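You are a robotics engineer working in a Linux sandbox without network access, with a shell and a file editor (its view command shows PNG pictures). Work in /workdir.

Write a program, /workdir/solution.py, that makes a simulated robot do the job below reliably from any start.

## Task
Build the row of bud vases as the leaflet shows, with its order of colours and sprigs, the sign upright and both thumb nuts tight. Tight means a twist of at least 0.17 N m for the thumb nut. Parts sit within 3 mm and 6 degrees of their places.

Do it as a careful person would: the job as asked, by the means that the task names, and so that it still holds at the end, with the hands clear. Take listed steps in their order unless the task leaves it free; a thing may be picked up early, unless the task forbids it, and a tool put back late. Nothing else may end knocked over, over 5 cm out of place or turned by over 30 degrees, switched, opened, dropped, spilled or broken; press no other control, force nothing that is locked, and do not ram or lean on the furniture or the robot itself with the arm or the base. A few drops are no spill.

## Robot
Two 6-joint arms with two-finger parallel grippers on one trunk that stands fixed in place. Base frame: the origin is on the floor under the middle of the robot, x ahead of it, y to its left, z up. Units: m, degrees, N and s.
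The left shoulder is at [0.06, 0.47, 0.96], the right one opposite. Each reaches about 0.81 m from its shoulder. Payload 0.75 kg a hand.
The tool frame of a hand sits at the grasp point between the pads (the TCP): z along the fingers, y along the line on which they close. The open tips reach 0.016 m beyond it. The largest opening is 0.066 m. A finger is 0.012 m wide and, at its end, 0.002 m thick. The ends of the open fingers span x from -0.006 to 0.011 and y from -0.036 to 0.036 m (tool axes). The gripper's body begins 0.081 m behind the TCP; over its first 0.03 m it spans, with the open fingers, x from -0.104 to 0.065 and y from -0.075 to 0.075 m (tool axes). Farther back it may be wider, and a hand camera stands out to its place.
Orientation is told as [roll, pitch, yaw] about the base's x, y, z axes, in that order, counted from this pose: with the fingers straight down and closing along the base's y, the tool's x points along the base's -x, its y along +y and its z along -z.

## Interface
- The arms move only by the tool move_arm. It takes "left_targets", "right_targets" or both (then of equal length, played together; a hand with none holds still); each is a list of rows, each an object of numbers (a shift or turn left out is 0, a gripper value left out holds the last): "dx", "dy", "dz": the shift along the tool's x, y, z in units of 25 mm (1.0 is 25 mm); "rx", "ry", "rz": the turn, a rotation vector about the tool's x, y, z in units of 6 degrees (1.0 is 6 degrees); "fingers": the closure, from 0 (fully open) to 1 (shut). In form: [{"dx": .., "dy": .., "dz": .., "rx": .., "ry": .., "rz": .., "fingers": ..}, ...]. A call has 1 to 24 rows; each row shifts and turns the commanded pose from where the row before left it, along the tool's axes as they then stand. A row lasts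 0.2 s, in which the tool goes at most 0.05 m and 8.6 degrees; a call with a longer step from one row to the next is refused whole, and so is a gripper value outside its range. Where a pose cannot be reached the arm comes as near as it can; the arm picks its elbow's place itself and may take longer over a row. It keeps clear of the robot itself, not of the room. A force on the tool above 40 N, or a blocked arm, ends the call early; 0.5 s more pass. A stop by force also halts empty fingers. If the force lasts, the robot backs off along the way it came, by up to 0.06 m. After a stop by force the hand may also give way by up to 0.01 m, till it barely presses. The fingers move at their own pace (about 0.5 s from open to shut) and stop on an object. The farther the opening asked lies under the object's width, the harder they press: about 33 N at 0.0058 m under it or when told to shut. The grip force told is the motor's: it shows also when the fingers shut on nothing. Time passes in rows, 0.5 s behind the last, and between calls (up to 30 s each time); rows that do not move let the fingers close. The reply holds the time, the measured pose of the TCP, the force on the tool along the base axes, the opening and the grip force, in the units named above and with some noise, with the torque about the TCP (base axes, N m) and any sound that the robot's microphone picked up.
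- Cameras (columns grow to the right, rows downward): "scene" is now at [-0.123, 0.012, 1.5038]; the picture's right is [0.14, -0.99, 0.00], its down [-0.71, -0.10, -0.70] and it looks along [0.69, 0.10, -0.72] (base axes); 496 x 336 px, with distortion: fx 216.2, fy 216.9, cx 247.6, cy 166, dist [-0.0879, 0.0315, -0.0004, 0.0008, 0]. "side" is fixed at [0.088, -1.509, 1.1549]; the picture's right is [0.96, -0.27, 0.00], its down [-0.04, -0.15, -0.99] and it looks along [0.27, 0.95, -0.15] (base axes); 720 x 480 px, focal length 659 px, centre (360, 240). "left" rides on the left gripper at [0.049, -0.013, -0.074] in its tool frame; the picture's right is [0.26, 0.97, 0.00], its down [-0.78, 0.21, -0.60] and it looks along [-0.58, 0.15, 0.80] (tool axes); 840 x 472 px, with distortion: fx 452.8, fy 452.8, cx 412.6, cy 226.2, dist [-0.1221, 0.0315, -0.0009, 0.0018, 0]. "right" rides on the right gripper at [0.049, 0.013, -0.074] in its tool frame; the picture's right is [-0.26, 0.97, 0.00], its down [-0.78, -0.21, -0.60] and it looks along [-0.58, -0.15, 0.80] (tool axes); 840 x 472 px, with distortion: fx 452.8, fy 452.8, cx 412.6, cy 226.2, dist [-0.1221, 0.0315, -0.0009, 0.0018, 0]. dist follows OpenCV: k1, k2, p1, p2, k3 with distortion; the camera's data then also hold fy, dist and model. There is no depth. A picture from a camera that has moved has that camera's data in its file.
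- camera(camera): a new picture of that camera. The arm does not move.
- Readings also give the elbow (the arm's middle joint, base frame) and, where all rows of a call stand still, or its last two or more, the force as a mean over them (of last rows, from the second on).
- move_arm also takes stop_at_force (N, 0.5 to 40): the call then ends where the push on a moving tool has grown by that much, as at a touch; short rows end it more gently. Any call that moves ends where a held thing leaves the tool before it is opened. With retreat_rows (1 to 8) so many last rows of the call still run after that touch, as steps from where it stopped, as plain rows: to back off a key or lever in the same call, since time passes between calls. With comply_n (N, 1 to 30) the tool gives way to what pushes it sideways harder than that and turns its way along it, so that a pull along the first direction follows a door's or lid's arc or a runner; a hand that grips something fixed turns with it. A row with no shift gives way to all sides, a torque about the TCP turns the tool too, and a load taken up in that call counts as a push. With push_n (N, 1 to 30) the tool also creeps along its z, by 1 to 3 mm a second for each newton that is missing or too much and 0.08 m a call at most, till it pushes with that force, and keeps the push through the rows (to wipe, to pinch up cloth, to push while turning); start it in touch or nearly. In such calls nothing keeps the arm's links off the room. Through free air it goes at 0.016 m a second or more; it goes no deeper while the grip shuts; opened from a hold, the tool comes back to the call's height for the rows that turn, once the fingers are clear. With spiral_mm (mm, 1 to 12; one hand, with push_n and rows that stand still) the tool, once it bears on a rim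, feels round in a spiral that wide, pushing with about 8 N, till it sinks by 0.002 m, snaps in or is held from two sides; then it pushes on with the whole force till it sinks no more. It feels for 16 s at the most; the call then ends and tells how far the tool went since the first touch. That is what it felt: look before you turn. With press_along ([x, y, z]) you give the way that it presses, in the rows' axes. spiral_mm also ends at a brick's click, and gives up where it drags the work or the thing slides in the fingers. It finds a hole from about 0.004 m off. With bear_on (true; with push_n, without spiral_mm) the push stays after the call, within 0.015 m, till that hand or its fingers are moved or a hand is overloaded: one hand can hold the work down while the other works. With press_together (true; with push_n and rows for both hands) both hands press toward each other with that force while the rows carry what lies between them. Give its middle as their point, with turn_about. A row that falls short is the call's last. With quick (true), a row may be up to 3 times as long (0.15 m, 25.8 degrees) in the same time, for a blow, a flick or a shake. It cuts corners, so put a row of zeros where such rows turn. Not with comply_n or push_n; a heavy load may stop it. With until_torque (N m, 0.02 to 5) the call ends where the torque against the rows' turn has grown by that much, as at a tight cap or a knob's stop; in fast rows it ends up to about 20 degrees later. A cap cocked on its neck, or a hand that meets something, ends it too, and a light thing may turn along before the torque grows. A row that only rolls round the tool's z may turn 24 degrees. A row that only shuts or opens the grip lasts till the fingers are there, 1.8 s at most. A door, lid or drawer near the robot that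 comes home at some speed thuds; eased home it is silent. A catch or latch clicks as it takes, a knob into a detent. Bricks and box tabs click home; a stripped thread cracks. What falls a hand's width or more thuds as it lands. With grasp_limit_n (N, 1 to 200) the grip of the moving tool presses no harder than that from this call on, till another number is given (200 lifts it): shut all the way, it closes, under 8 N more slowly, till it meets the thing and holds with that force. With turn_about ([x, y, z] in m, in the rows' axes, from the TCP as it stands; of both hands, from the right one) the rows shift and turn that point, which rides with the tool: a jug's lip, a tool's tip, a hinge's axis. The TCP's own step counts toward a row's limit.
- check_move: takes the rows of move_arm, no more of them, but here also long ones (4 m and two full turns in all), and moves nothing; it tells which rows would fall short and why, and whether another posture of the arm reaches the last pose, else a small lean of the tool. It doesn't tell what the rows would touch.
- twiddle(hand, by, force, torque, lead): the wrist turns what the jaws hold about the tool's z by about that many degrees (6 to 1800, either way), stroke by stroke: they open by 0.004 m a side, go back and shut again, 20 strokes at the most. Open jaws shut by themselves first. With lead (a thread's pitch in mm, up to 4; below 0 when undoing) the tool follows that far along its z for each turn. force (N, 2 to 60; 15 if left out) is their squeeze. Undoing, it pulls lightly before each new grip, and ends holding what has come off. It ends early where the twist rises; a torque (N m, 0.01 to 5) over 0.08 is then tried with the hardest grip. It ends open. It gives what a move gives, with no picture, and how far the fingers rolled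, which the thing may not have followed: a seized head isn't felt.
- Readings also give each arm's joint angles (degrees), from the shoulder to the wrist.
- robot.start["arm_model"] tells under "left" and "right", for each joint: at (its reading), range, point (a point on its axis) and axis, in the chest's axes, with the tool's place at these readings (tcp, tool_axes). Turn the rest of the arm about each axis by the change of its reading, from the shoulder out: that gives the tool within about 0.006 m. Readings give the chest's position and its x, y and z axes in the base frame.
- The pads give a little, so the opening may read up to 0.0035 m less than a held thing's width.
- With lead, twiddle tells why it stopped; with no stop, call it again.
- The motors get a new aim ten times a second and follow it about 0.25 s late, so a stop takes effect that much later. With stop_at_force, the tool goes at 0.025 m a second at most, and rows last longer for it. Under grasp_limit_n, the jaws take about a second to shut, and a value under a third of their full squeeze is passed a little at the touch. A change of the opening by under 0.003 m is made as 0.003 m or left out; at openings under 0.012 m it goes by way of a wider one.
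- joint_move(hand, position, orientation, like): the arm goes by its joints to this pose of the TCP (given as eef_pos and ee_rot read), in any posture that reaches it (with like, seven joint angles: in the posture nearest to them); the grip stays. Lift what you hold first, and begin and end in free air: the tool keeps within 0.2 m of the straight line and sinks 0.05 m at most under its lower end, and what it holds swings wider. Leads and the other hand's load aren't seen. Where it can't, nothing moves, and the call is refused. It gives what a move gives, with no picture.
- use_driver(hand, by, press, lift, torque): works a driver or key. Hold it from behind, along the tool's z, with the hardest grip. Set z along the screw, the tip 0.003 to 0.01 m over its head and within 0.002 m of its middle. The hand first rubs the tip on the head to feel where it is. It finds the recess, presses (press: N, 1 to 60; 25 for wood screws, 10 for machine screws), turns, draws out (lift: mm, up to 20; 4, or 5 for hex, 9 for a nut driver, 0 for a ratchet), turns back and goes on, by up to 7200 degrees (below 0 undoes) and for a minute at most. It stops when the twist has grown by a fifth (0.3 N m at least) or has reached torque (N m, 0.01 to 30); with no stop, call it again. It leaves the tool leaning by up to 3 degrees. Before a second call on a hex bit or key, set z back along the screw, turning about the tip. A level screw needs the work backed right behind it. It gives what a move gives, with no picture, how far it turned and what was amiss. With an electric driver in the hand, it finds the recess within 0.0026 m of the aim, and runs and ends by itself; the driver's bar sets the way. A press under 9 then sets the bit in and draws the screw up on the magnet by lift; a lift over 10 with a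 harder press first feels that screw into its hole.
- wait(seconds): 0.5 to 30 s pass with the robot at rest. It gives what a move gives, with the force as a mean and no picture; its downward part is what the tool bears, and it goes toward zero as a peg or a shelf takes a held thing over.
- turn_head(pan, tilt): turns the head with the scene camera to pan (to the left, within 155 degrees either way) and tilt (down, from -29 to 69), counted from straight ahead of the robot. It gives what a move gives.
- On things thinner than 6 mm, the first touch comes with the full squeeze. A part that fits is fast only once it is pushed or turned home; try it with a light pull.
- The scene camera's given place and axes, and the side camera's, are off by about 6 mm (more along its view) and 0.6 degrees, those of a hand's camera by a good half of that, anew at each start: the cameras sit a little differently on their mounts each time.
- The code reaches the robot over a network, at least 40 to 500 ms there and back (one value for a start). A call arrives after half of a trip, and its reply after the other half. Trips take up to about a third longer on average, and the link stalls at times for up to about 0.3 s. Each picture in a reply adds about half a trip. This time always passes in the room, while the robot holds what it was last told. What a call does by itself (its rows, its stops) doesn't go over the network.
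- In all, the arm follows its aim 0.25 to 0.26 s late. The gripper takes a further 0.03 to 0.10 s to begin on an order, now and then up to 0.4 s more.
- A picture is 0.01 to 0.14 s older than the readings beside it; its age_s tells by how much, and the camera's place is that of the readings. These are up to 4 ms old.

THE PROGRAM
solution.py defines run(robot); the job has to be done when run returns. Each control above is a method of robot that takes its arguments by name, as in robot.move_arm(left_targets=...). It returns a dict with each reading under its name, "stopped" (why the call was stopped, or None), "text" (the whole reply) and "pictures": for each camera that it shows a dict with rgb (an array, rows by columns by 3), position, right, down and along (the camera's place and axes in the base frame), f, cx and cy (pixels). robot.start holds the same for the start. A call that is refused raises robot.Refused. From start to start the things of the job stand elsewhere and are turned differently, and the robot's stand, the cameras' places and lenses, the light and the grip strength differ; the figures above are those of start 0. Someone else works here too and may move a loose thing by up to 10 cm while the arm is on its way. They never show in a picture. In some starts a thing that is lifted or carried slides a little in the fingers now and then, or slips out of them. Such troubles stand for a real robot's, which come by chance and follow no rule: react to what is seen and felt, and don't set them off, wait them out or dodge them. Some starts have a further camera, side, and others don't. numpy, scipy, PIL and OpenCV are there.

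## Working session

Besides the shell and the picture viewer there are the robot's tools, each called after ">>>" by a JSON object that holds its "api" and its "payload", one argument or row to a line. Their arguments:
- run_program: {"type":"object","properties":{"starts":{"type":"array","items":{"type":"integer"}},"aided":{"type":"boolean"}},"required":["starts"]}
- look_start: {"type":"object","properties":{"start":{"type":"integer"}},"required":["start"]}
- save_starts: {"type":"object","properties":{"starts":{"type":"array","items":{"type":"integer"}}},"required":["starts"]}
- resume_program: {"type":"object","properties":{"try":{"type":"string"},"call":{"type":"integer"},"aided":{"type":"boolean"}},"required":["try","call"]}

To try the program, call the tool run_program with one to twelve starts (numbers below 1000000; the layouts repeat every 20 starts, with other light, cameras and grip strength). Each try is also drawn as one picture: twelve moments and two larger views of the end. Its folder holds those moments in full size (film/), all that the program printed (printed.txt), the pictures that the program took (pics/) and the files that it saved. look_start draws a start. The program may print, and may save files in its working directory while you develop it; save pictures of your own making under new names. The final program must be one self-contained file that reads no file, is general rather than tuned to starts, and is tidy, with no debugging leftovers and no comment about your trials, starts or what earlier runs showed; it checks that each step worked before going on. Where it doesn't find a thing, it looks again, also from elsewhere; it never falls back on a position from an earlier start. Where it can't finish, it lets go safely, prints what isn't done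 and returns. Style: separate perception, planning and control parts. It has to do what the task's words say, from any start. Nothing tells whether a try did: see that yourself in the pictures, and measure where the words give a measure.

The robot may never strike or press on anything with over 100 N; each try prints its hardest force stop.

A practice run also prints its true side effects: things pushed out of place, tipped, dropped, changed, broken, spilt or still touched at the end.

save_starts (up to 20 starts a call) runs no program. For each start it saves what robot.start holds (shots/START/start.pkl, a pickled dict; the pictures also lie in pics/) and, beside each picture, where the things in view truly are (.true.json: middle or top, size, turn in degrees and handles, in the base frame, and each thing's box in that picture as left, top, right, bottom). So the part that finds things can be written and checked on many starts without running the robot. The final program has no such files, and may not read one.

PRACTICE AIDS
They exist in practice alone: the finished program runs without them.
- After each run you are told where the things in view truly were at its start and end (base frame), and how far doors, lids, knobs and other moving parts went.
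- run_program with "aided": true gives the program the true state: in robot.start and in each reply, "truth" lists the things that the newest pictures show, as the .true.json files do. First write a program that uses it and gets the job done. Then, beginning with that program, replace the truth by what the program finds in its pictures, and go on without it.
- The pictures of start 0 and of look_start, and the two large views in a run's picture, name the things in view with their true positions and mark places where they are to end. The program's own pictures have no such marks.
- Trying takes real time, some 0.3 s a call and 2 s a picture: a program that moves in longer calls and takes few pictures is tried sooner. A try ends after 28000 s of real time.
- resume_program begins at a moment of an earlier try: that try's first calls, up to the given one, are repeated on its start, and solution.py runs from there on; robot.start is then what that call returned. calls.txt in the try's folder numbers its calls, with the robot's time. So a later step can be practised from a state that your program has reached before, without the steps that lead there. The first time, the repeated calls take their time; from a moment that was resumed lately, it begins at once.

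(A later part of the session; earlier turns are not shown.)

```bash
cd /workdir; cat src/g_view.py src/h_eyes.py
```

```text
# =====================================================================================
# Perception: fitting the world model to a picture, and searching a picture for a part
# =====================================================================================

@dataclass
class EdgeSamples:
    points: np.ndarray
    pixels: np.ndarray
    normals: np.ndarray
    owners: np.ndarray
    edges: np.ndarray


@dataclass
class Evidence:
    """How much of a body's outline is in sight, and how well the picture agrees with it."""
    samples: int = 0
    edges: float = 0.0
    colour: float = 0.0

    @property
    def confirms(self):
        return self.samples >= 12 and self.edges > 0.6 - 0.6 * min(self.colour, 0.33)

    @property
    def convinces(self):
        return self.confirms and self.samples >= 25 and self.colour > 0.3

    @property
    def refutes(self):
        return self.samples >= 40 and self.edges < 0.25 and self.colour < 0.3


class View:
    """A picture together with the camera's place in the world model, while that stands still."""

    def __init__(self, world, camera, picture):
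        self.world, self.camera, self.picture = world, camera, picture
        self.evidence = {}

    def pixels(self, points):
        return self.picture.project(carry(inverse(self.camera.pose), points))

    def hidden(self, points, bodies, margin):
        eye, hidden = self.camera.position, np.zeros(len(points), bool)
        for body in bodies:
            into = inverse(body.pose)
            hidden |= body.shape.hides(carry(into, eye), carry(into, points), margin)
        return hidden

    def mask(self, bodies, margin=1.2 * MM, cell=4):
        """Takes what these bodies cover out of the picture's free area."""
        picture = self.picture
        rows, columns = np.arange(0, picture.height, cell), np.arange(0, picture.width, cell)
        far = carry(self.camera.pose, picture.rays(lattice(rows, columns)[:, ::-1] + cell / 2))
        covered = self.hidden(far, bodies, margin).reshape(len(rows), len(columns))
        picture.free[covered.repeat(cell, 0).repeat(cell, 1)[:picture.height, :picture.width]] = 0

    def balance_colours(self):
        tray = self.world.tray
        points = carry(tray.pose, lattice(around(0.16, 0.01), around(0.42, 0.01), (0,)))
        points = points[self.picture.shows(self.pixels(points))]
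        points = points[~self.hidden(points, self.world.things()[1:], 6 * MM)]
        if len(points) >= 20:
            self.picture.pine_tone = np.median(
                self.picture.tones[self.picture.cells(self.pixels(points))], axis=0)

    def fit_all(self):
        """Fits the well-known bodies together, which fixes the camera, then each of the others."""
        world, before = self.world, self.world.state()
        things = world.things()
        camera_doubt = length(world.doubt(self.camera, world.tray, self.camera.at(0, 0, 200)[:3, 3])[:3])
        vague = [body for body in things[1:] if world.own_doubt(body) > max(2 * MM, camera_doubt)]
        self.fit([body for body in things if not any(map(body.rides_on, vague))])
        if camera_doubt > 3 * MM and self.agreement() < 0.6:
            world.restore(before)
            self.evidence = {body: Evidence() for body in things}
            return
        self.balance_colours()
        for body in vague:
            self.fit([other for other in things
                      if other is body or (other.rides_on(body) and other not in vague)])
        for body, evidence in self.evidence.items():
            evidence.colour = self._colour_of(body)

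    def agreement(self):
        """The share of all edges in sight that the picture bears out; low where there are few."""
        seen = [self.evidence.get(body, Evidence()) for body in self.world.things()]
        return sum(e.samples * e.edges for e in seen) / max(sum(e.samples for e in seen), 200)

    def fit(self, bodies, sweep=True):
        """Corrects the world model by the edges of those of the bodies that the picture bears out."""
        prior = self.world.state()
        starts = self._starts(bodies) if sweep else [np.zeros(len(prior[1]))]
        tries = [self._refine(bodies, prior, start, (7, 7, 3, 1)[len(starts) == 1:]) for start in starts]
        change, covariance, evidence = max(tries, key=lambda outcome: sum(
            found.samples * (found.edges - 0.2) for found in outcome[2].values()))
        borne_out = [body for body in bodies
                     if evidence[body].samples >= 12 and evidence[body].edges > 0.35]
        if any(evidence[body].samples for body in bodies if body not in borne_out):
            change, covariance, _ = self._refine(borne_out, prior, change, (1,))
        self.world.restore((prior[0], covariance), change)
        for body in bodies:
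            evidence[body].colour = self._colour_of(body)
        self.evidence.update(evidence)

    def refit(self, body, doubts, about=None):
        """Lets a body shift by each of the doubts in turn, where that fits its edges clearly better."""
        before, kept = self.world.state(), (self.world.state(), dict(self.evidence))
        for doubt in doubts:
            self.world.restore(before)
            self.world.unsettle(body, doubt, about)
            self.fit([other for other in self.world.things() if other.rides_on(body)])
            if self.evidence[body].confirms and self.evidence[body].edges > kept[1][body].edges + 0.04:
                kept = self.world.state(), dict(self.evidence)
        self.world.restore(kept[0])
        self.evidence = kept[1]
        return self.evidence[body].confirms

    def search(self, body, parent, attitudes, places, doubt, candidates=4):
        """Looks for a body at every attitude and place, given in the axes of its carrier."""
        before, best = self.world.state(), None
        frame = np.eye(4) if parent is None else parent.pose
        for found in self._likely_poses(body, frame, attitudes, places, candidates):
            about = pose(carry(found, body.shape.middle), frame[:3, :3])
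            self.world.put(body, parent, inverse(frame) @ found, doubt, about)
            self.fit([other for other in self.world.things() if other.rides_on(body)], sweep=False)
            evidence = self.evidence[body]
            merit = evidence.edges + 0.5 * evidence.colour
            if evidence.convinces and (best is None or merit > best[0]):
                best = merit, self.world.state(), dict(self.evidence)
            self.world.restore(before)
        if best is None:
            self.evidence[body] = Evidence()
            return False
        self.world.restore(best[1])
        self.evidence = best[2]
        return True

    def _colour_of(self, body):
        others = [other for other in self.world.things() if not other.rides_on(body)]
        values = []
        for colour, points in body.shape.patches:
            points = carry(body.pose, points)
            points = points[self.picture.shows(self.pixels(points))]
            if len(points):
                points = points[~self.hidden(points, others, -MM)]
                values.extend(self.picture.likeness(self.pixels(points), colour))
        return float(np.mean(values)) if len(values) >= 2 else 0.5

    def _edge_pixels(self, points, tangents):
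        """Pixels and normals of edge points, and the pixels that a metre of edge takes up."""
        pixels = self.pixels(points)
        steps = (self.pixels(points + tangents * 1e-4) - pixels) * 1e4
        return pixels, unit(steps[..., ::-1] * (1, -1)), np.linalg.norm(steps, axis=-1)

    def _sample(self, bodies, gap):
        """Points on the bodies' visible edges, about gap pixels apart."""
        eye, rows = self.camera.position, [np.zeros((0, 9))]
        for owner, body in enumerate(bodies):
            frame = body.pose
            points, tangents, edges, spacing = body.shape.outline(carry(inverse(frame), eye))
            points = carry(frame, points)
            pixels, normals, scale = self._edge_pixels(points, tangents @ frame[:3, :3].T)
            marks = np.floor(np.cumsum(np.minimum(scale * spacing / gap, 1)))
            keep = (np.diff(marks, prepend=-1) > 0) & self.picture.shows(pixels)
            rows.append(np.c_[points, pixels, normals, edges * 0 + owner, edges + 100 * owner][keep])
        rows = np.vstack(rows)
        if len(rows):
            rows = rows[~self.hidden(rows[:, :3], {*self.world.things(), *bodies}, -0.6 * MM)]
        return EdgeSamples(rows[:, :3], rows[:, 3:5], rows[:, 5:7], *rows[:, 7:].T.astype(int))

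    def _rates(self, bodies, samples):
        """Pixels that each sample moves across its edge: for each state number, and for a metre."""
        slopes = np.stack([((self.pixels(samples.points + axis * 1e-5) - samples.pixels)
                            * samples.normals).sum(1) * 1e5 for axis in (X, Y, Z)], axis=1)
        by_twist = np.c_[slopes, np.cross(samples.points, slopes)]
        rates, camera = np.zeros((len(slopes), len(self.world.covariance))), self.camera.twists()
        for owner in np.unique(samples.owners):
            own = samples.owners == owner
            rates[own] = by_twist[own] @ (bodies[owner].twists() - camera)
        return rates, np.linalg.norm(slopes, axis=1)

    def _starts(self, bodies, count=5):
        """Promising changes of state, from a sweep along the three most doubtful ways."""
        covariance, samples = self.world.covariance, self._sample(bodies, 10)
        unchanged = np.zeros(len(covariance))
        if len(samples.points) < 5:
            return [unchanged]
        rates = self._rates(bodies, samples)[0]
        values, vectors = np.linalg.eigh(rates @ covariance @ rates.T)
        values, vectors = np.maximum(values[-3:], 1e-12), vectors[:, -3:]
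        sizes = np.sqrt(values / len(rates))
        if sizes[-1] < 3:
            return [unchanged]
        ways = covariance @ rates.T @ vectors / np.sqrt(values)
        twists = np.array([(body.twists() - self.camera.twists()) @ ways for body in bodies])
        twists = twists[samples.owners].transpose(2, 0, 1)
        shifts = twists[..., :3] + np.cross(twists[..., 3:], samples.points)
        steps = np.maximum(3 / sizes, 0.2)
        grid = lattice(*(around(3, step) for step in steps))
        scores = []
        for part in np.array_split(grid, len(grid) // 500 + 1):
            pixels = self.pixels(samples.points + np.tensordot(part, shifts, 1))
            nearness = self.picture.nearness(pixels, samples.normals, 3 if sizes[-1] < 15 else 5)
            scores.extend(np.where(self.picture.shows(pixels), nearness, 0.2).mean(1))
        scores, starts = np.array(scores) - 0.004 * (grid ** 2).sum(1), []
        while len(starts) < count and scores.max() > 0:
            best = grid[scores.argmax()]
            starts.append(ways @ best)
            scores[np.linalg.norm((grid - best) / steps, axis=1) < 2.1] = 0
        return starts or [unchanged]

    def _refine(self, bodies, prior, change, widths):
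        """An iterated Kalman update; each round matches edges within fewer pixels."""
        covariance = prior[1]
        for width in widths:
            self.world.restore(prior, change)
            samples = self._sample(bodies, 4)
            if len(samples.points) < 8:
                return 0 * change, covariance, {body: Evidence() for body in bodies}
            rates, scale = self._rates(bodies, samples)
            used = np.flatnonzero(np.abs(rates).max(0) * np.sqrt(np.abs(np.diag(covariance))) > 1e-6)
            rates, own = rates[:, used], covariance[np.ix_(used, used)]
            blur = np.hypot(0.7, 0.3 * MM * scale)
            slack = np.minimum(width, 1.5 * np.sqrt(np.abs((rates @ own * rates).sum(1))))
            reach = int(2.5 * np.hypot(blur, slack).max()) + 1
            offsets, clearness = self.picture.edges_across(samples.pixels, samples.normals, reach)
            offsets += (rates @ change[used])[:, None]
            shared = 1 + 0.18 * np.bincount(samples.edges)[samples.edges]  # one edge, one error
            for share in (1, 0.8, 0.6, 0.45):
                sigma = np.hypot(blur, share * slack)
                misses = (offsets - (rates @ change[used])[:, None]) / sigma[:, None]
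                matches = clearness * np.exp(-0.5 * misses ** 2)
                matches /= matches.sum(1, keepdims=True) + 0.1
                weighted = rates.T / (sigma ** 2 * shared)
                information = weighted * matches.sum(1) @ rates
                gain = np.linalg.solve(np.eye(len(used)) + own @ information, covariance[used]).T
                change = gain @ (weighted @ (matches * offsets).sum(1))
        covariance = covariance - gain @ information @ covariance[used]
        counts = np.bincount(samples.owners, minlength=len(bodies))
        totals = np.bincount(samples.owners, matches.sum(1), len(bodies))
        evidence = {body: Evidence(int(count), float(total / max(count, 1)))
                    for body, count, total in zip(bodies, counts, totals)}
        return change, (covariance + covariance.T) / 2, evidence

    def _likely_poses(self, body, frame, attitudes, places, count):
        """Poses ranked first by colour, then by edges, that do not cut into another body."""
        picture, places = self.picture, places @ frame[:3, :3].T
        attitudes = [frame @ attitude for attitude in attitudes]
        colour = np.zeros((len(attitudes), len(places)))
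        for k, attitude in enumerate(attitudes):
            values = []
            for name, points in body.shape.patches:
                pixels = self.pixels(places[:, None] + carry(attitude, points))
                values.append(np.where(picture.shows(pixels), picture.likeness(pixels, name), 0.25))
            colour[k] = np.hstack(values).mean(1)
        scores, tiles = np.zeros_like(colour), np.rint(places / 0.05) @ (1, 100, 0)
        for k, attitude in enumerate(attitudes):
            alike = colour[k] > max(0.3, 0.6 * colour.max())
            alike[alike] = self._vacant(body, attitude, places[alike])
            for tile in np.unique(tiles[alike]):
                chosen = alike & (tiles == tile)
                eye = carry(inverse(attitude), self.camera.position - places[chosen].mean(0))
                points, tangents = body.shape.outline(eye)[:2]
                stride = len(points) // 80 + 1
                pixels, normals, _ = self._edge_pixels(
                    places[chosen, None] + carry(attitude, points[::stride]),
                    tangents[::stride] @ attitude[:3, :3].T)
                nearness = np.where(picture.shows(pixels), picture.nearness(pixels, normals, 3), 0.3)
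                scores[k, chosen] = nearness.mean(1) + 0.5 * colour[k, chosen]
        poses = []
        while len(poses) < count and scores.max() > 0:
            k, place = np.unravel_index(scores.argmax(), scores.shape)
            poses.append(shifted(attitudes[k], places[place]))
            scores[max(k - 1, 0):k + 2, np.linalg.norm(places - places[place], axis=1) < 8 * MM] = 0
        return poses

    def _vacant(self, body, attitude, places):
        probes = carry(attitude, np.vstack([points for _, points in body.shape.patches]))
        points = (places[:, None] + probes).reshape(-1, 3)
        inside = np.zeros(len(points), bool)
        for other in self.world.things():
            if not other.rides_on(body):
                inside |= other.shape.gaps(carry(inverse(other.pose), points)) < -MM
        return inside.reshape(-1, len(probes)).mean(1) < 0.2


# =====================================================================================
# Perception: looking at the scene
# =====================================================================================

class Eyes:
    def __init__(self, link, world):
        self.link, self.world = link, world

    def look(self, hand, at_fingers=False):
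        view = View(self.world, hand.camera, self.link.picture(hand.side))
        if at_fingers:
            view.fit(list(hand.fingers.values()))
        view.mask(hand.fingers.values())
        view.mask(self.world.other(hand).solids, 3 * MM)
        view.fit_all()
        return view

    def find_tray(self):
        world = self.world
        view = View(world, world.scene_camera, self.link.picture("scene"))
        attitudes = [level_pose(0, 0, 0, yaw) for yaw in around(12 * DEG, 3 * DEG)]
        places = lattice(np.arange(0.35, 0.75, 0.012), around(0.2, 0.012), np.arange(0.69, 0.82, 0.03))
        if view.search(world.tray, None, attitudes, places, spread(100, (0, 0, 5))):
            view.balance_colours()
            for part in (world.base, world.rail):
                self.find(view, part, upright=True)
        return view

    def expect_in_racks(self):
        world, racks = self.world, self.world.racks
        for post, y in zip(world.posts, (40, -40)):
            world.put(post, racks["post rack"], pose(Y * y * MM), spread((0.7, 0.7, 0.1), (1, 1, 2)))
        world.put(world.sign, racks["sign rack"], np.eye(4), spread((0.7, 1, 0.1), (0.2, 3, 1)))
        rack = racks["sprig rack"]
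        for sprig, (x, y) in zip(world.sprigs, lattice((35, -35), (-60, 0, 60))):
            world.put(sprig, rack, level_pose(x * MM, y * MM, 0),
                      spread((0.8, 0.8, 0.1), (2.5, 2.5, 0)), rack.at(x, y, 25))

    def find(self, view, part, upright=False):
        """Searches a picture for a part that rests on the tray or the table."""
        world, attitudes = self.world, []
        for pitch, height, turns in RESTS[part.kind]:
            if pitch == 0 or not upright:
                resting = pose(Z * height * MM, rotation(Y * pitch * DEG)) @ pose(-part.shape.middle)
                attitudes += [level_pose(0, 0, 0, turn * DEG) @ resting for turn in turns]
        step = 0.008 if part.kind in ("base", "rail") else 0.003
        places = lattice(np.arange(-0.3, 0.2, step), around(0.55 - part.shape.size, step), (0,))
        pixels = view.pixels(carry(world.tray.pose, places + Z * part.shape.middle / 2))
        places = places[view.picture.shows(pixels)]
        if upright:
            doubt = spread((2 * step / MM, 2 * step / MM, 0.1), (0, 0, 4))
        else:
            doubt, places[:, 2] = spread(2 * step / MM, 5), world.top_under(places, part)
        return view.search(part, world.tray, attitudes, places, doubt, 4 if upright else 10)
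```

```bash
cd /workdir; cat src/i_plan.py src/j_control.py
```

```text
# =====================================================================================
# Planning: viewpoints, grips and routes
# =====================================================================================

PAD = np.array([0.003, 0, 0.010])  # where the fingers bear, in the tool's axes
APPROACH = 0.05                    # the straight way of the fingers to a part
HOVER = 0.016                      # how far above a seat a part arrives
ANY_TURN = tuple(range(0, 360, 15))
FINE_TURNS = tuple(range(0, 360, 4))
QUARTER_TURNS = (0, 90, 180, 270)


@dataclass
class Handling:
    """How a kind of part is gripped, in millimetres, newtons and degrees, in its own axes."""
    width: float
    opening: float
    force: float
    spots: tuple
    headings: tuple
    tilts: tuple               # the best one first
    turns: tuple               # those about its upright axis that leave it as good as before
    feet: tuple = ((0, 0, 0),)
    pad: tuple = (3, 0, 10)    # where the spot lies in the tool's axes
    shut: float = 0            # the opening asked for, which spares a thin part the full squeeze


HANDLING = {
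    "post": Handling(18, 36, 30, ((0, 0, 66),), QUARTER_TURNS, (15, 0, 30, 45, 60), QUARTER_TURNS),
    "vase": Handling(17.6, 34, 20, ((0, 0, 82),), ANY_TURN, (25, 15, 35, 45, 55, 65), ANY_TURN),
    "sign": Handling(5, 12, 20, ((0, 0, 27),), (90, 270), (8, 0, 15, 22, 30), (0,),
                     feet=((0, 33, 0), (0, -33, 0))),
    "rail": Handling(38, 54, 35, ((0, 0, 8), (0, 54, 8), (0, -54, 8)), (90, 270),
                     (20, 10, 30, 35, 40, 45), (0, 180), feet=((0, 177, 0), (0, -177, 0))),
    "nut": Handling(24, 36, 30, ((0, 0, 9.5),), ANY_TURN, (0,), ANY_TURN, pad=(1, 0, 10)),
    "sprig": Handling(4, 14, 8, ((0, 0, 108), (0, 0, 114)), FINE_TURNS, (60, 52, 45, 68, 76),
                      FINE_TURNS, shut=1.8),
}


@dataclass
class Grip:
    hand: Hand
    tool: np.ndarray   # in the part's axes
    turn: np.ndarray   # of the part against the axes of its goal


class Seat:
    """Where a part belongs, given in mm: it enters depth above that, and is pressed with force."""

    def __init__(self, carrier, place, depth, force, slack=2.2, lean=0.0):
        self.carrier, self.depth, self.force, self.slack = carrier, depth * MM, force, slack * MM
        self.local = pose(np.array(place) * MM, rotation(Y * lean * DEG))

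    @property
    def pose(self):
        return self.carrier.pose @ self.local

    def misses(self, part):
        """How far the part's feet lie above their places, and how far beside them."""
        feet = np.array(HANDLING[part.kind].feet) * MM
        offsets = carry(inverse(self.pose) @ part.pose, feet)[:, None] - feet
        return offsets[..., 2].max(), np.linalg.norm(offsets[..., :2], axis=2).min(1).max()

    def holds(self, part):
        if not part.known:
            return False
        height, aside = self.misses(part)
        own = inverse(self.carrier.pose) @ part.pose
        askew = np.abs(wrap(yaw_of(own) - np.array(HANDLING[part.kind].turns) * DEG)).min()
        lean = 20 * DEG if part.kind == "sprig" else 6 * DEG
        return max(abs(height), aside) < self.slack + 0.8 * MM and max(askew, tilt_of(own)) < lean


def hand_axes(heading, tilt):
    """Fingers down, then swung forward by tilt, with forward lying along heading."""
    return rotation(Z * heading) @ rotation(-Y * tilt) @ FINGERS_DOWN


def backed(tool, distance):
    return tool @ pose(-Z * distance)


def gripper_points(opening):
    """Points over the gripper's outside, in the tool's axes."""
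    points = []
    for sign in (1, -1):
        sections = finger_sections(sign) * MM + Y * sign * opening / 2
        sections = np.concatenate([sections, (sections + np.roll(sections, 1, axis=1)) / 2], axis=1)
        points += [*np.linspace(sections[0], sections[1], 9), *np.linspace(*sections[2:], 3)]
    for low, high in GRIPPER_BLOCKS:
        block = lattice(*(np.linspace(a, b, (b - a) // 22 + 2) for a, b in zip(low, high)))
        points.append(block[((block == low) | (block == high)).any(1)] * MM)
    return np.vstack(points)


class Planner:
    LEAST_ELBOW = 34 * DEG
    WRIST_REACH = 0.598

    def __init__(self, world):
        self.world = world

    def strain(self, hand, tool):
        """Zero for an easy posture, growing toward the arm's limits, infinite beyond them."""
        _, _, elbow, forearm, pitch, roll = np.abs(hand.angles_for(tool))
        if (elbow < self.LEAST_ELBOW or not 14 * DEG < pitch < 118 * DEG
                or forearm > 115 * DEG or roll > 150 * DEG):
            return np.inf
        return (max(0, 3 - elbow / (20 * DEG)) ** 2 + max(0, 2.3 - pitch / (15 * DEG)) ** 2
                + 0.15 * forearm ** 2 + 0.15 * roll ** 2)

    def obstacles(self, *ignored):
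        return [body for body in (self.world.surroundings, *self.world.things())
                if not any(map(body.rides_on, ignored))]

    @staticmethod
    def clearance(tools, points, obstacles, enough):
        """The least gap, up to enough, between points that ride on the tool and the obstacles."""
        points = np.vstack([carry(tool, points) for tool in tools])
        for body in obstacles:
            local, corners = carry(inverse(body.pose), points), body.shape.corners
            near = ((local > corners.min(0) - enough) & (local < corners.max(0) + enough)).all(1)
            if near.any():
                enough = min(enough, body.shape.gaps(local[near]).min())
            if enough < 0:
                break
        return enough

    def room(self, hand, tools, enough):
        """The clearance of a hand, with what it holds, from the things and the other hand."""
        held, points = self.world.held_by(hand), gripper_points(hand.opening)
        if held:
            points = np.vstack([points, carry(held.local, held.shape.surface())])
        obstacles = self.obstacles(hand) + self.world.other(hand).solids
        return self.clearance(tools, points, obstacles, enough)

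    def viewpoint(self, hand, target, distance, swing=0, tilt=20):
        """A reachable, clear pose that shows target beside the fingers, as near as can be to the
        one asked for; swing, from the arm's own line, and tilt are in degrees."""
        outward = target - hand.shoulder
        line = np.arctan2(outward[1], outward[0])
        sight = unit((-0.45, 0.12 * SIDES[hand.side], 0.9))
        changes = lattice(np.arange(0, 0.3, 0.02), around(60, 15), around(45, 15))
        for farther, swung, tilted in changes[np.argsort(np.abs(changes) @ (500, 1, 1))]:
            axes = hand_axes(line + (swing + swung) * DEG, (tilt + tilted) * DEG)
            tool = pose(target - axes @ (hand.camera.local[:3, 3] + (distance + farther) * sight), axes)
            if self.strain(hand, tool) < 3 and self.room(hand, [tool], 0.03) > 0.025:
                return tool
        return None

    def grip(self, part, start, seat, rise):
        """The best way for one hand to lift a part at start by rise and lower it into a seat."""
        handling, best, least = HANDLING[part.kind], None, np.inf
        points, others = gripper_points(handling.opening * MM), self.obstacles(part)

        def cheapest(hand, tools, lift):
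            strains = [max(self.strain(hand, shifted(tool, Z * up)) for up in (0, lift))
                       + 0.3 * self.strain(hand, backed(tool, APPROACH)) for tool in tools]
            choice, cost = None, np.inf
            for k in np.argsort(strains):
                if strains[k] >= min(cost, least):
                    break
                way = [backed(tools[k], APPROACH * share) for share in (0, 0.2, 0.5, 1)]
                way += [shifted(way[-1], Z * up) for up in (0.015, 0.04)]
                way += [shifted(tools[k], Z * lift * share) for share in (0.2, 0.5, 1)]
                gap = self.clearance(way, points, others, 0.012)
                total = strains[k] + 3 * (1 - gap / 0.012) ** 2 if gap > MM else np.inf
                if total < cost:
                    choice, cost = k, total
            return choice, cost

        turns = [level_pose(0, 0, 0, turn * DEG) for turn in handling.turns]
        free = handling.headings == handling.turns
        groups = [handling.headings] if free else [[heading] for heading in handling.headings]
        for hand, spot, tilt, headings in itertools.product(
                self.world.hands.values(), handling.spots, handling.tilts, groups):
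            tools = [pose(np.array(spot) * MM, hand_axes(heading * DEG, tilt * DEG))
                     @ pose(-np.array(handling.pad) * MM) for heading in headings]
            taken, taking = cheapest(hand, [start @ tool for tool in tools], rise)
            if taken is None:
                continue
            turned, placing = cheapest(hand, [seat.pose @ turn @ tools[taken] for turn in turns],
                                       seat.depth + HOVER)
            cost = (taking + placing + ((tilt - handling.tilts[0]) / 30) ** 2
                    + length(np.subtract(spot, handling.spots[0])) / 30)
            if cost < least:
                best, least = Grip(hand, tools[taken], turns[turned]), cost
        return best

    def stopover(self, part, seat, rise):
        """A free spot on the table where a part can be stood and taken up again another way."""
        tray, others = self.world.tray, self.obstacles(part)[2:]
        for x, y in itertools.product((-205, -235), (-20, 20, -60, 60, -110, 110, -170, 170)):
            spot = Seat(tray, (x, y, -TRAY_HEIGHT), 0, 0, slack=8)
            if (self.clearance([spot.pose], part.shape.surface(), others, 0.03) > 0.025
                    and self.grip(part, spot.pose, seat, HOVER)):
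                if grip := self.grip(part, part.pose, spot, rise):
                    return spot, grip
        return None, None

    def rise(self, part):
        """How far a part has to be lifted to come free of a rack or seat."""
        points, others = part.shape.surface(), self.obstacles(part)
        return HOVER + next((up for up in np.arange(0, 0.1, 0.004) if self.clearance(
            [shifted(part.pose, Z * up)], points, others, MM) > -2 * MM), 0.1)

    def straight(self, hand, start, goal, step):
        """Joint angles along a straight line, at most step apart, drawn in where it is too far."""
        gap, path = difference(goal, start), []
        count = int(max(length(gap[:3]), length(gap[3:]) * 0.3) / step) + 1
        for k in range(count):
            tool = blend(start, goal, (k + 1) / count)
            wrist = backed(tool, Chain.LINKS[4:, 2].sum())[:3, 3] - hand.parent.position
            excess = length(wrist[:2]) - np.sqrt(max(self.WRIST_REACH ** 2 - wrist[2] ** 2, 0.01))
            path.append(hand.angles_for(shifted(tool, -unit(wrist * (1, 1, 0)) * max(excess, 0))))
        return path

    def route(self, hand, goal, margin):
        """Joint angles up, across and down to a tool pose, as low as the things between allow."""
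        start, best = hand.pose, (0, None)
        for height in [0, *(max(start[2, 3], goal[2, 3]) + np.arange(0, 0.22, 0.015))]:
            first, last = (shifted(end, Z * max(0, height - end[2, 3])) for end in (start, goal))
            up = self.straight(hand, start, first, 0.015)
            down = self.straight(hand, last, last, 1) + self.straight(hand, last, goal, 0.015)
            count = int(np.abs((down[0] - up[-1]) * (0.7, 0.7, 0.5, 0.3, 0.3, 0.3)).max() / 0.02) + 3
            across = np.linspace(up[-1], down[0], count)[1:-1]
            gap = self.room(hand, [hand.tool_at(angles) for angles in across], margin)
            if gap > best[0] + MM:
                best = gap, [*up, *across, down[0], *down]
            if gap >= margin:
                break
        return best[1]


# =====================================================================================
# Control: the link to the robot, and moves of its soft arms
# =====================================================================================

class Setback(Exception):
    """A step did not work out; the text says what was seen or felt."""


class Link:
    """Passes calls to the robot and keeps the world model's hands in step with the replies."""

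    def __init__(self, robot, world):
        self.robot, self.world, self.readings = robot, world, {}
        self._take(robot.start)
        self.mounts = {}
        for side in SIDES:
            picture = Picture(self.robot.camera(camera=side)["pictures"][side])
            self.mounts[side] = inverse(self.told_pose(side)) @ picture.told_pose

    def call(self, name, **arguments):
        try:
            return self._take(getattr(self.robot, name)(**arguments))
        except self.robot.Refused as refusal:
            raise Setback(f"{name} was refused: {refusal}") from refusal

    def picture(self, camera):
        picture = Picture(self.robot.camera(camera=camera)["pictures"][camera])
        if camera in SIDES:
            hand = self.world.hands[camera]
            hand.read(picture.told_pose @ inverse(self.mounts[camera]), hand.opening)
        else:
            self.world.head.local = picture.told_pose
        return picture

    def told_pose(self, side):
        turn = Rotation.from_euler("xyz", self.readings[f"{side}_ee_rot"], degrees=True)
        return pose(self.readings[f"{side}_eef_pos"], turn.as_matrix() @ FINGERS_DOWN)

    def _take(self, reply):
        self.readings.update({key: value for key, value in reply.items() if key != "pictures"})
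        for side, hand in self.world.hands.items():
            hand.read(self.told_pose(side), self.readings[f"{side}_grip_width"])
        return reply


class Lead:
    """How far each joint must be aimed past its goal against sag and friction, learnt as it moves."""

    # Degrees for each joint: fixed, for a N m of load, for the way it moves, and for both together.
    USUAL = np.array([[0, 0, 0.28, 0], [0, -0.13, 0.2, 0.06], [0, -0.14, 0.38, 0],
                      [0, -0.3, 0.12, 0], [0, -0.5, 0.12, 0], [0, 0, 0.28, 0]])
    DOUBT = np.array([[0.05, 0, 0.06, 0], [0.15, 0.02, 0.1, 0.01], [0.15, 0.03, 0.1, 0.01],
                      [0.05, 0.2, 0.05, 0.1], [0.05, 0.2, 0.05, 0.1], [0.1, 0, 0.1, 0]])

    def __init__(self):
        self.weights = self.USUAL.copy()
        self.covariances = np.array([np.diag(row ** 2) for row in self.DOUBT])

    def predict(self, loads, senses):
        return (self.weights * self._terms(loads, senses)).sum(1) * DEG

    def learn(self, loads, senses, misses, noise):
        self.loosen(0.03)
        for k in np.flatnonzero(senses):
            terms = self._terms(loads, senses)[k]
            share = self.covariances[k] @ terms
            gain = share / (terms @ share + noise ** 2)
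            self.weights[k] += gain * np.clip(misses[k] / DEG, -0.8, 0.8)
            self.covariances[k] -= np.outer(gain, share)

    def loosen(self, degrees):
        self.covariances[:, 0, 0] += degrees ** 2

    @staticmethod
    def _terms(loads, senses):
        return np.c_[np.ones(6), loads, senses, senses * np.abs(loads)]


class Arm:
    STIFFNESS = np.array([43, 265, 227, 78, 60, 10.4])  # N m for a radian
    ROW_UNITS = spread(25, 6)
    ROW_GRAIN = spread(0.1, 0.1)
    ROW_KEYS = ("dx", "dy", "dz", "rx", "ry", "rz")
    ROWS_A_CALL = 24

    def __init__(self, link, planner, hand):
        self.link, self.planner, self.hand, self.side = link, planner, hand, hand.side
        self.aim = link.told_pose(self.side)
        self.aim_known = False
        self.lead = Lead()

    @property
    def angles(self):
        return self.hand.chain.angles

    @property
    def twist(self):
        """The torque with which the wrist turns forward, its own friction included."""
        return -float(self.link.readings[f"{self.side}_wrist_torque"] @ self.hand.pose[:3, 2])

    def travel(self, goal, margin=0.02, opening=None):
        if not self.aim_known:
            self.take_aim()
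        path = None if goal is None else self.planner.route(self.hand, goal, margin)
        if path is None:
            raise Setback(f"the {self.side} hand has no clear way")
        self.follow(path, opening)
        if length(goal[:3, 3] - self.hand.position) > 0.025:
            raise Setback(f"the {self.side} hand did not get where it was sent")

    def slide(self, goal, step=0.01, **options):
        self.follow(self.planner.straight(self.hand, self.hand.pose, goal, step), **options)

    def settle(self, goal, tolerance, points=(PAD,), tries=6):
        """Nudges the hand till points given in its axes are within tolerance of their places."""
        for _ in range(tries):
            misses = carry(goal, points) - carry(self.hand.pose, points)
            if np.linalg.norm(misses * (1, 1, 0.6), axis=1).max() < tolerance:
                return
            self.slide(goal)

    def follow(self, path, opening=None, push=None):
        """Drives through true joint angles; push, a force on the work, marks a move in touch."""
        aims, last, senses = [], self.angles, np.zeros(6)
        for angles in path:
            steps = angles - last
            moved = np.abs(steps) > 0.04 * DEG
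            senses, last = np.where(moved, np.sign(steps), senses), np.where(moved, angles, last)
            aims.append(self._aim_for(angles, senses, push))
        self._send(aims + aims[-1:], opening)
        if push is None:
            noise = 0.13 + 0.05 * np.abs(steps).max() / DEG
            self.lead.learn(self.hand.loads, senses, path[-1] - self.angles, noise)

    def roll(self, angle, pace, **options):
        """Turns the wrist alone, by at most pace a row; tells whether the turn was cut short."""
        count = int(abs(angle) / pace) + 1
        step = round(angle / count / DEG, 1) * DEG
        rows = [{"rz": step / self.ROW_UNITS[5]}] * count
        self.aim = self.aim @ level_pose(0, 0, 0, step * count)
        stopped = self.link.call("move_arm", **{f"{self.side}_targets": rows}, **options)["stopped"]
        if stopped:
            self.guess_aim()
        return bool(stopped)

    def press(self, force):
        self.slide(shifted(self.hand.pose, -Z * 0.5 * MM), push=-Z * force)

    def set_fingers(self, opening, force=None):
        """First aims so that the hand stays where it is and presses on nothing."""
        options = {} if force is None else {"grasp_limit_n": force}
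        self._send([self._aim_for(self.angles)] * (4 if force is None else 7), opening, 2, **options)

    def take_aim(self):
        """Rows count on from the robot's own aim, which only a move to a named pose tells."""
        aim = self._aim_for(self.angles)
        turn = Rotation.from_matrix(aim[:3, :3] @ FINGERS_DOWN).as_euler("xyz", degrees=True)
        self.link.call("joint_move", hand=self.side, position=aim[:3, 3].tolist(),
                       orientation=turn.tolist(), like=self.link.readings[f"{self.side}_joint angles"])
        self.aim, self.aim_known = aim, True

    def guess_aim(self):
        self.aim, self.aim_known = self._aim_for(self.angles), False

    def _aim_for(self, angles, senses=np.zeros(6), push=None):
        chain = Chain(angles)
        loads = Chain(angles - self.hand.errors[:6]).loads()
        lead = self.lead.predict(loads, senses)
        if push is not None:
            lead += push @ chain.jacobian(carry(chain.tool, PAD))[:3] / self.STIFFNESS
        return shifted(Chain(angles - self.hand.misreading(loads) + lead).tool, self.hand.shoulder)

    def _send(self, aims, opening=None, opening_row=0, **options):
        rows = []
        for aim in aims:
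            start, gap = self.aim, difference(aim, self.aim)
            count = int(max(length(gap[:3]) / 0.048, length(gap[3:]) / (8.2 * DEG))) + 1
            for k in range(count):
                step = difference(inverse(self.aim) @ blend(start, aim, (k + 1) / count), np.eye(4))
                step = np.rint(step / self.ROW_GRAIN) * self.ROW_GRAIN
                rows.append(dict(zip(self.ROW_KEYS, (step / self.ROW_UNITS).round(7).tolist())))
                self.aim = self.aim @ displaced(np.eye(4), step)
        if opening is not None:
            rows[opening_row]["fingers"] = float(np.clip(1 - opening / FULL_OPENING, 0, 1))
        for first in range(0, len(rows), self.ROWS_A_CALL):
            targets = {f"{self.side}_targets": rows[first:first + self.ROWS_A_CALL]}
            stopped = self.link.call("move_arm", **targets, **options)["stopped"]
            if stopped:
                self.guess_aim()
                raise Setback(f"the {self.side} arm was stopped: {stopped}")
```

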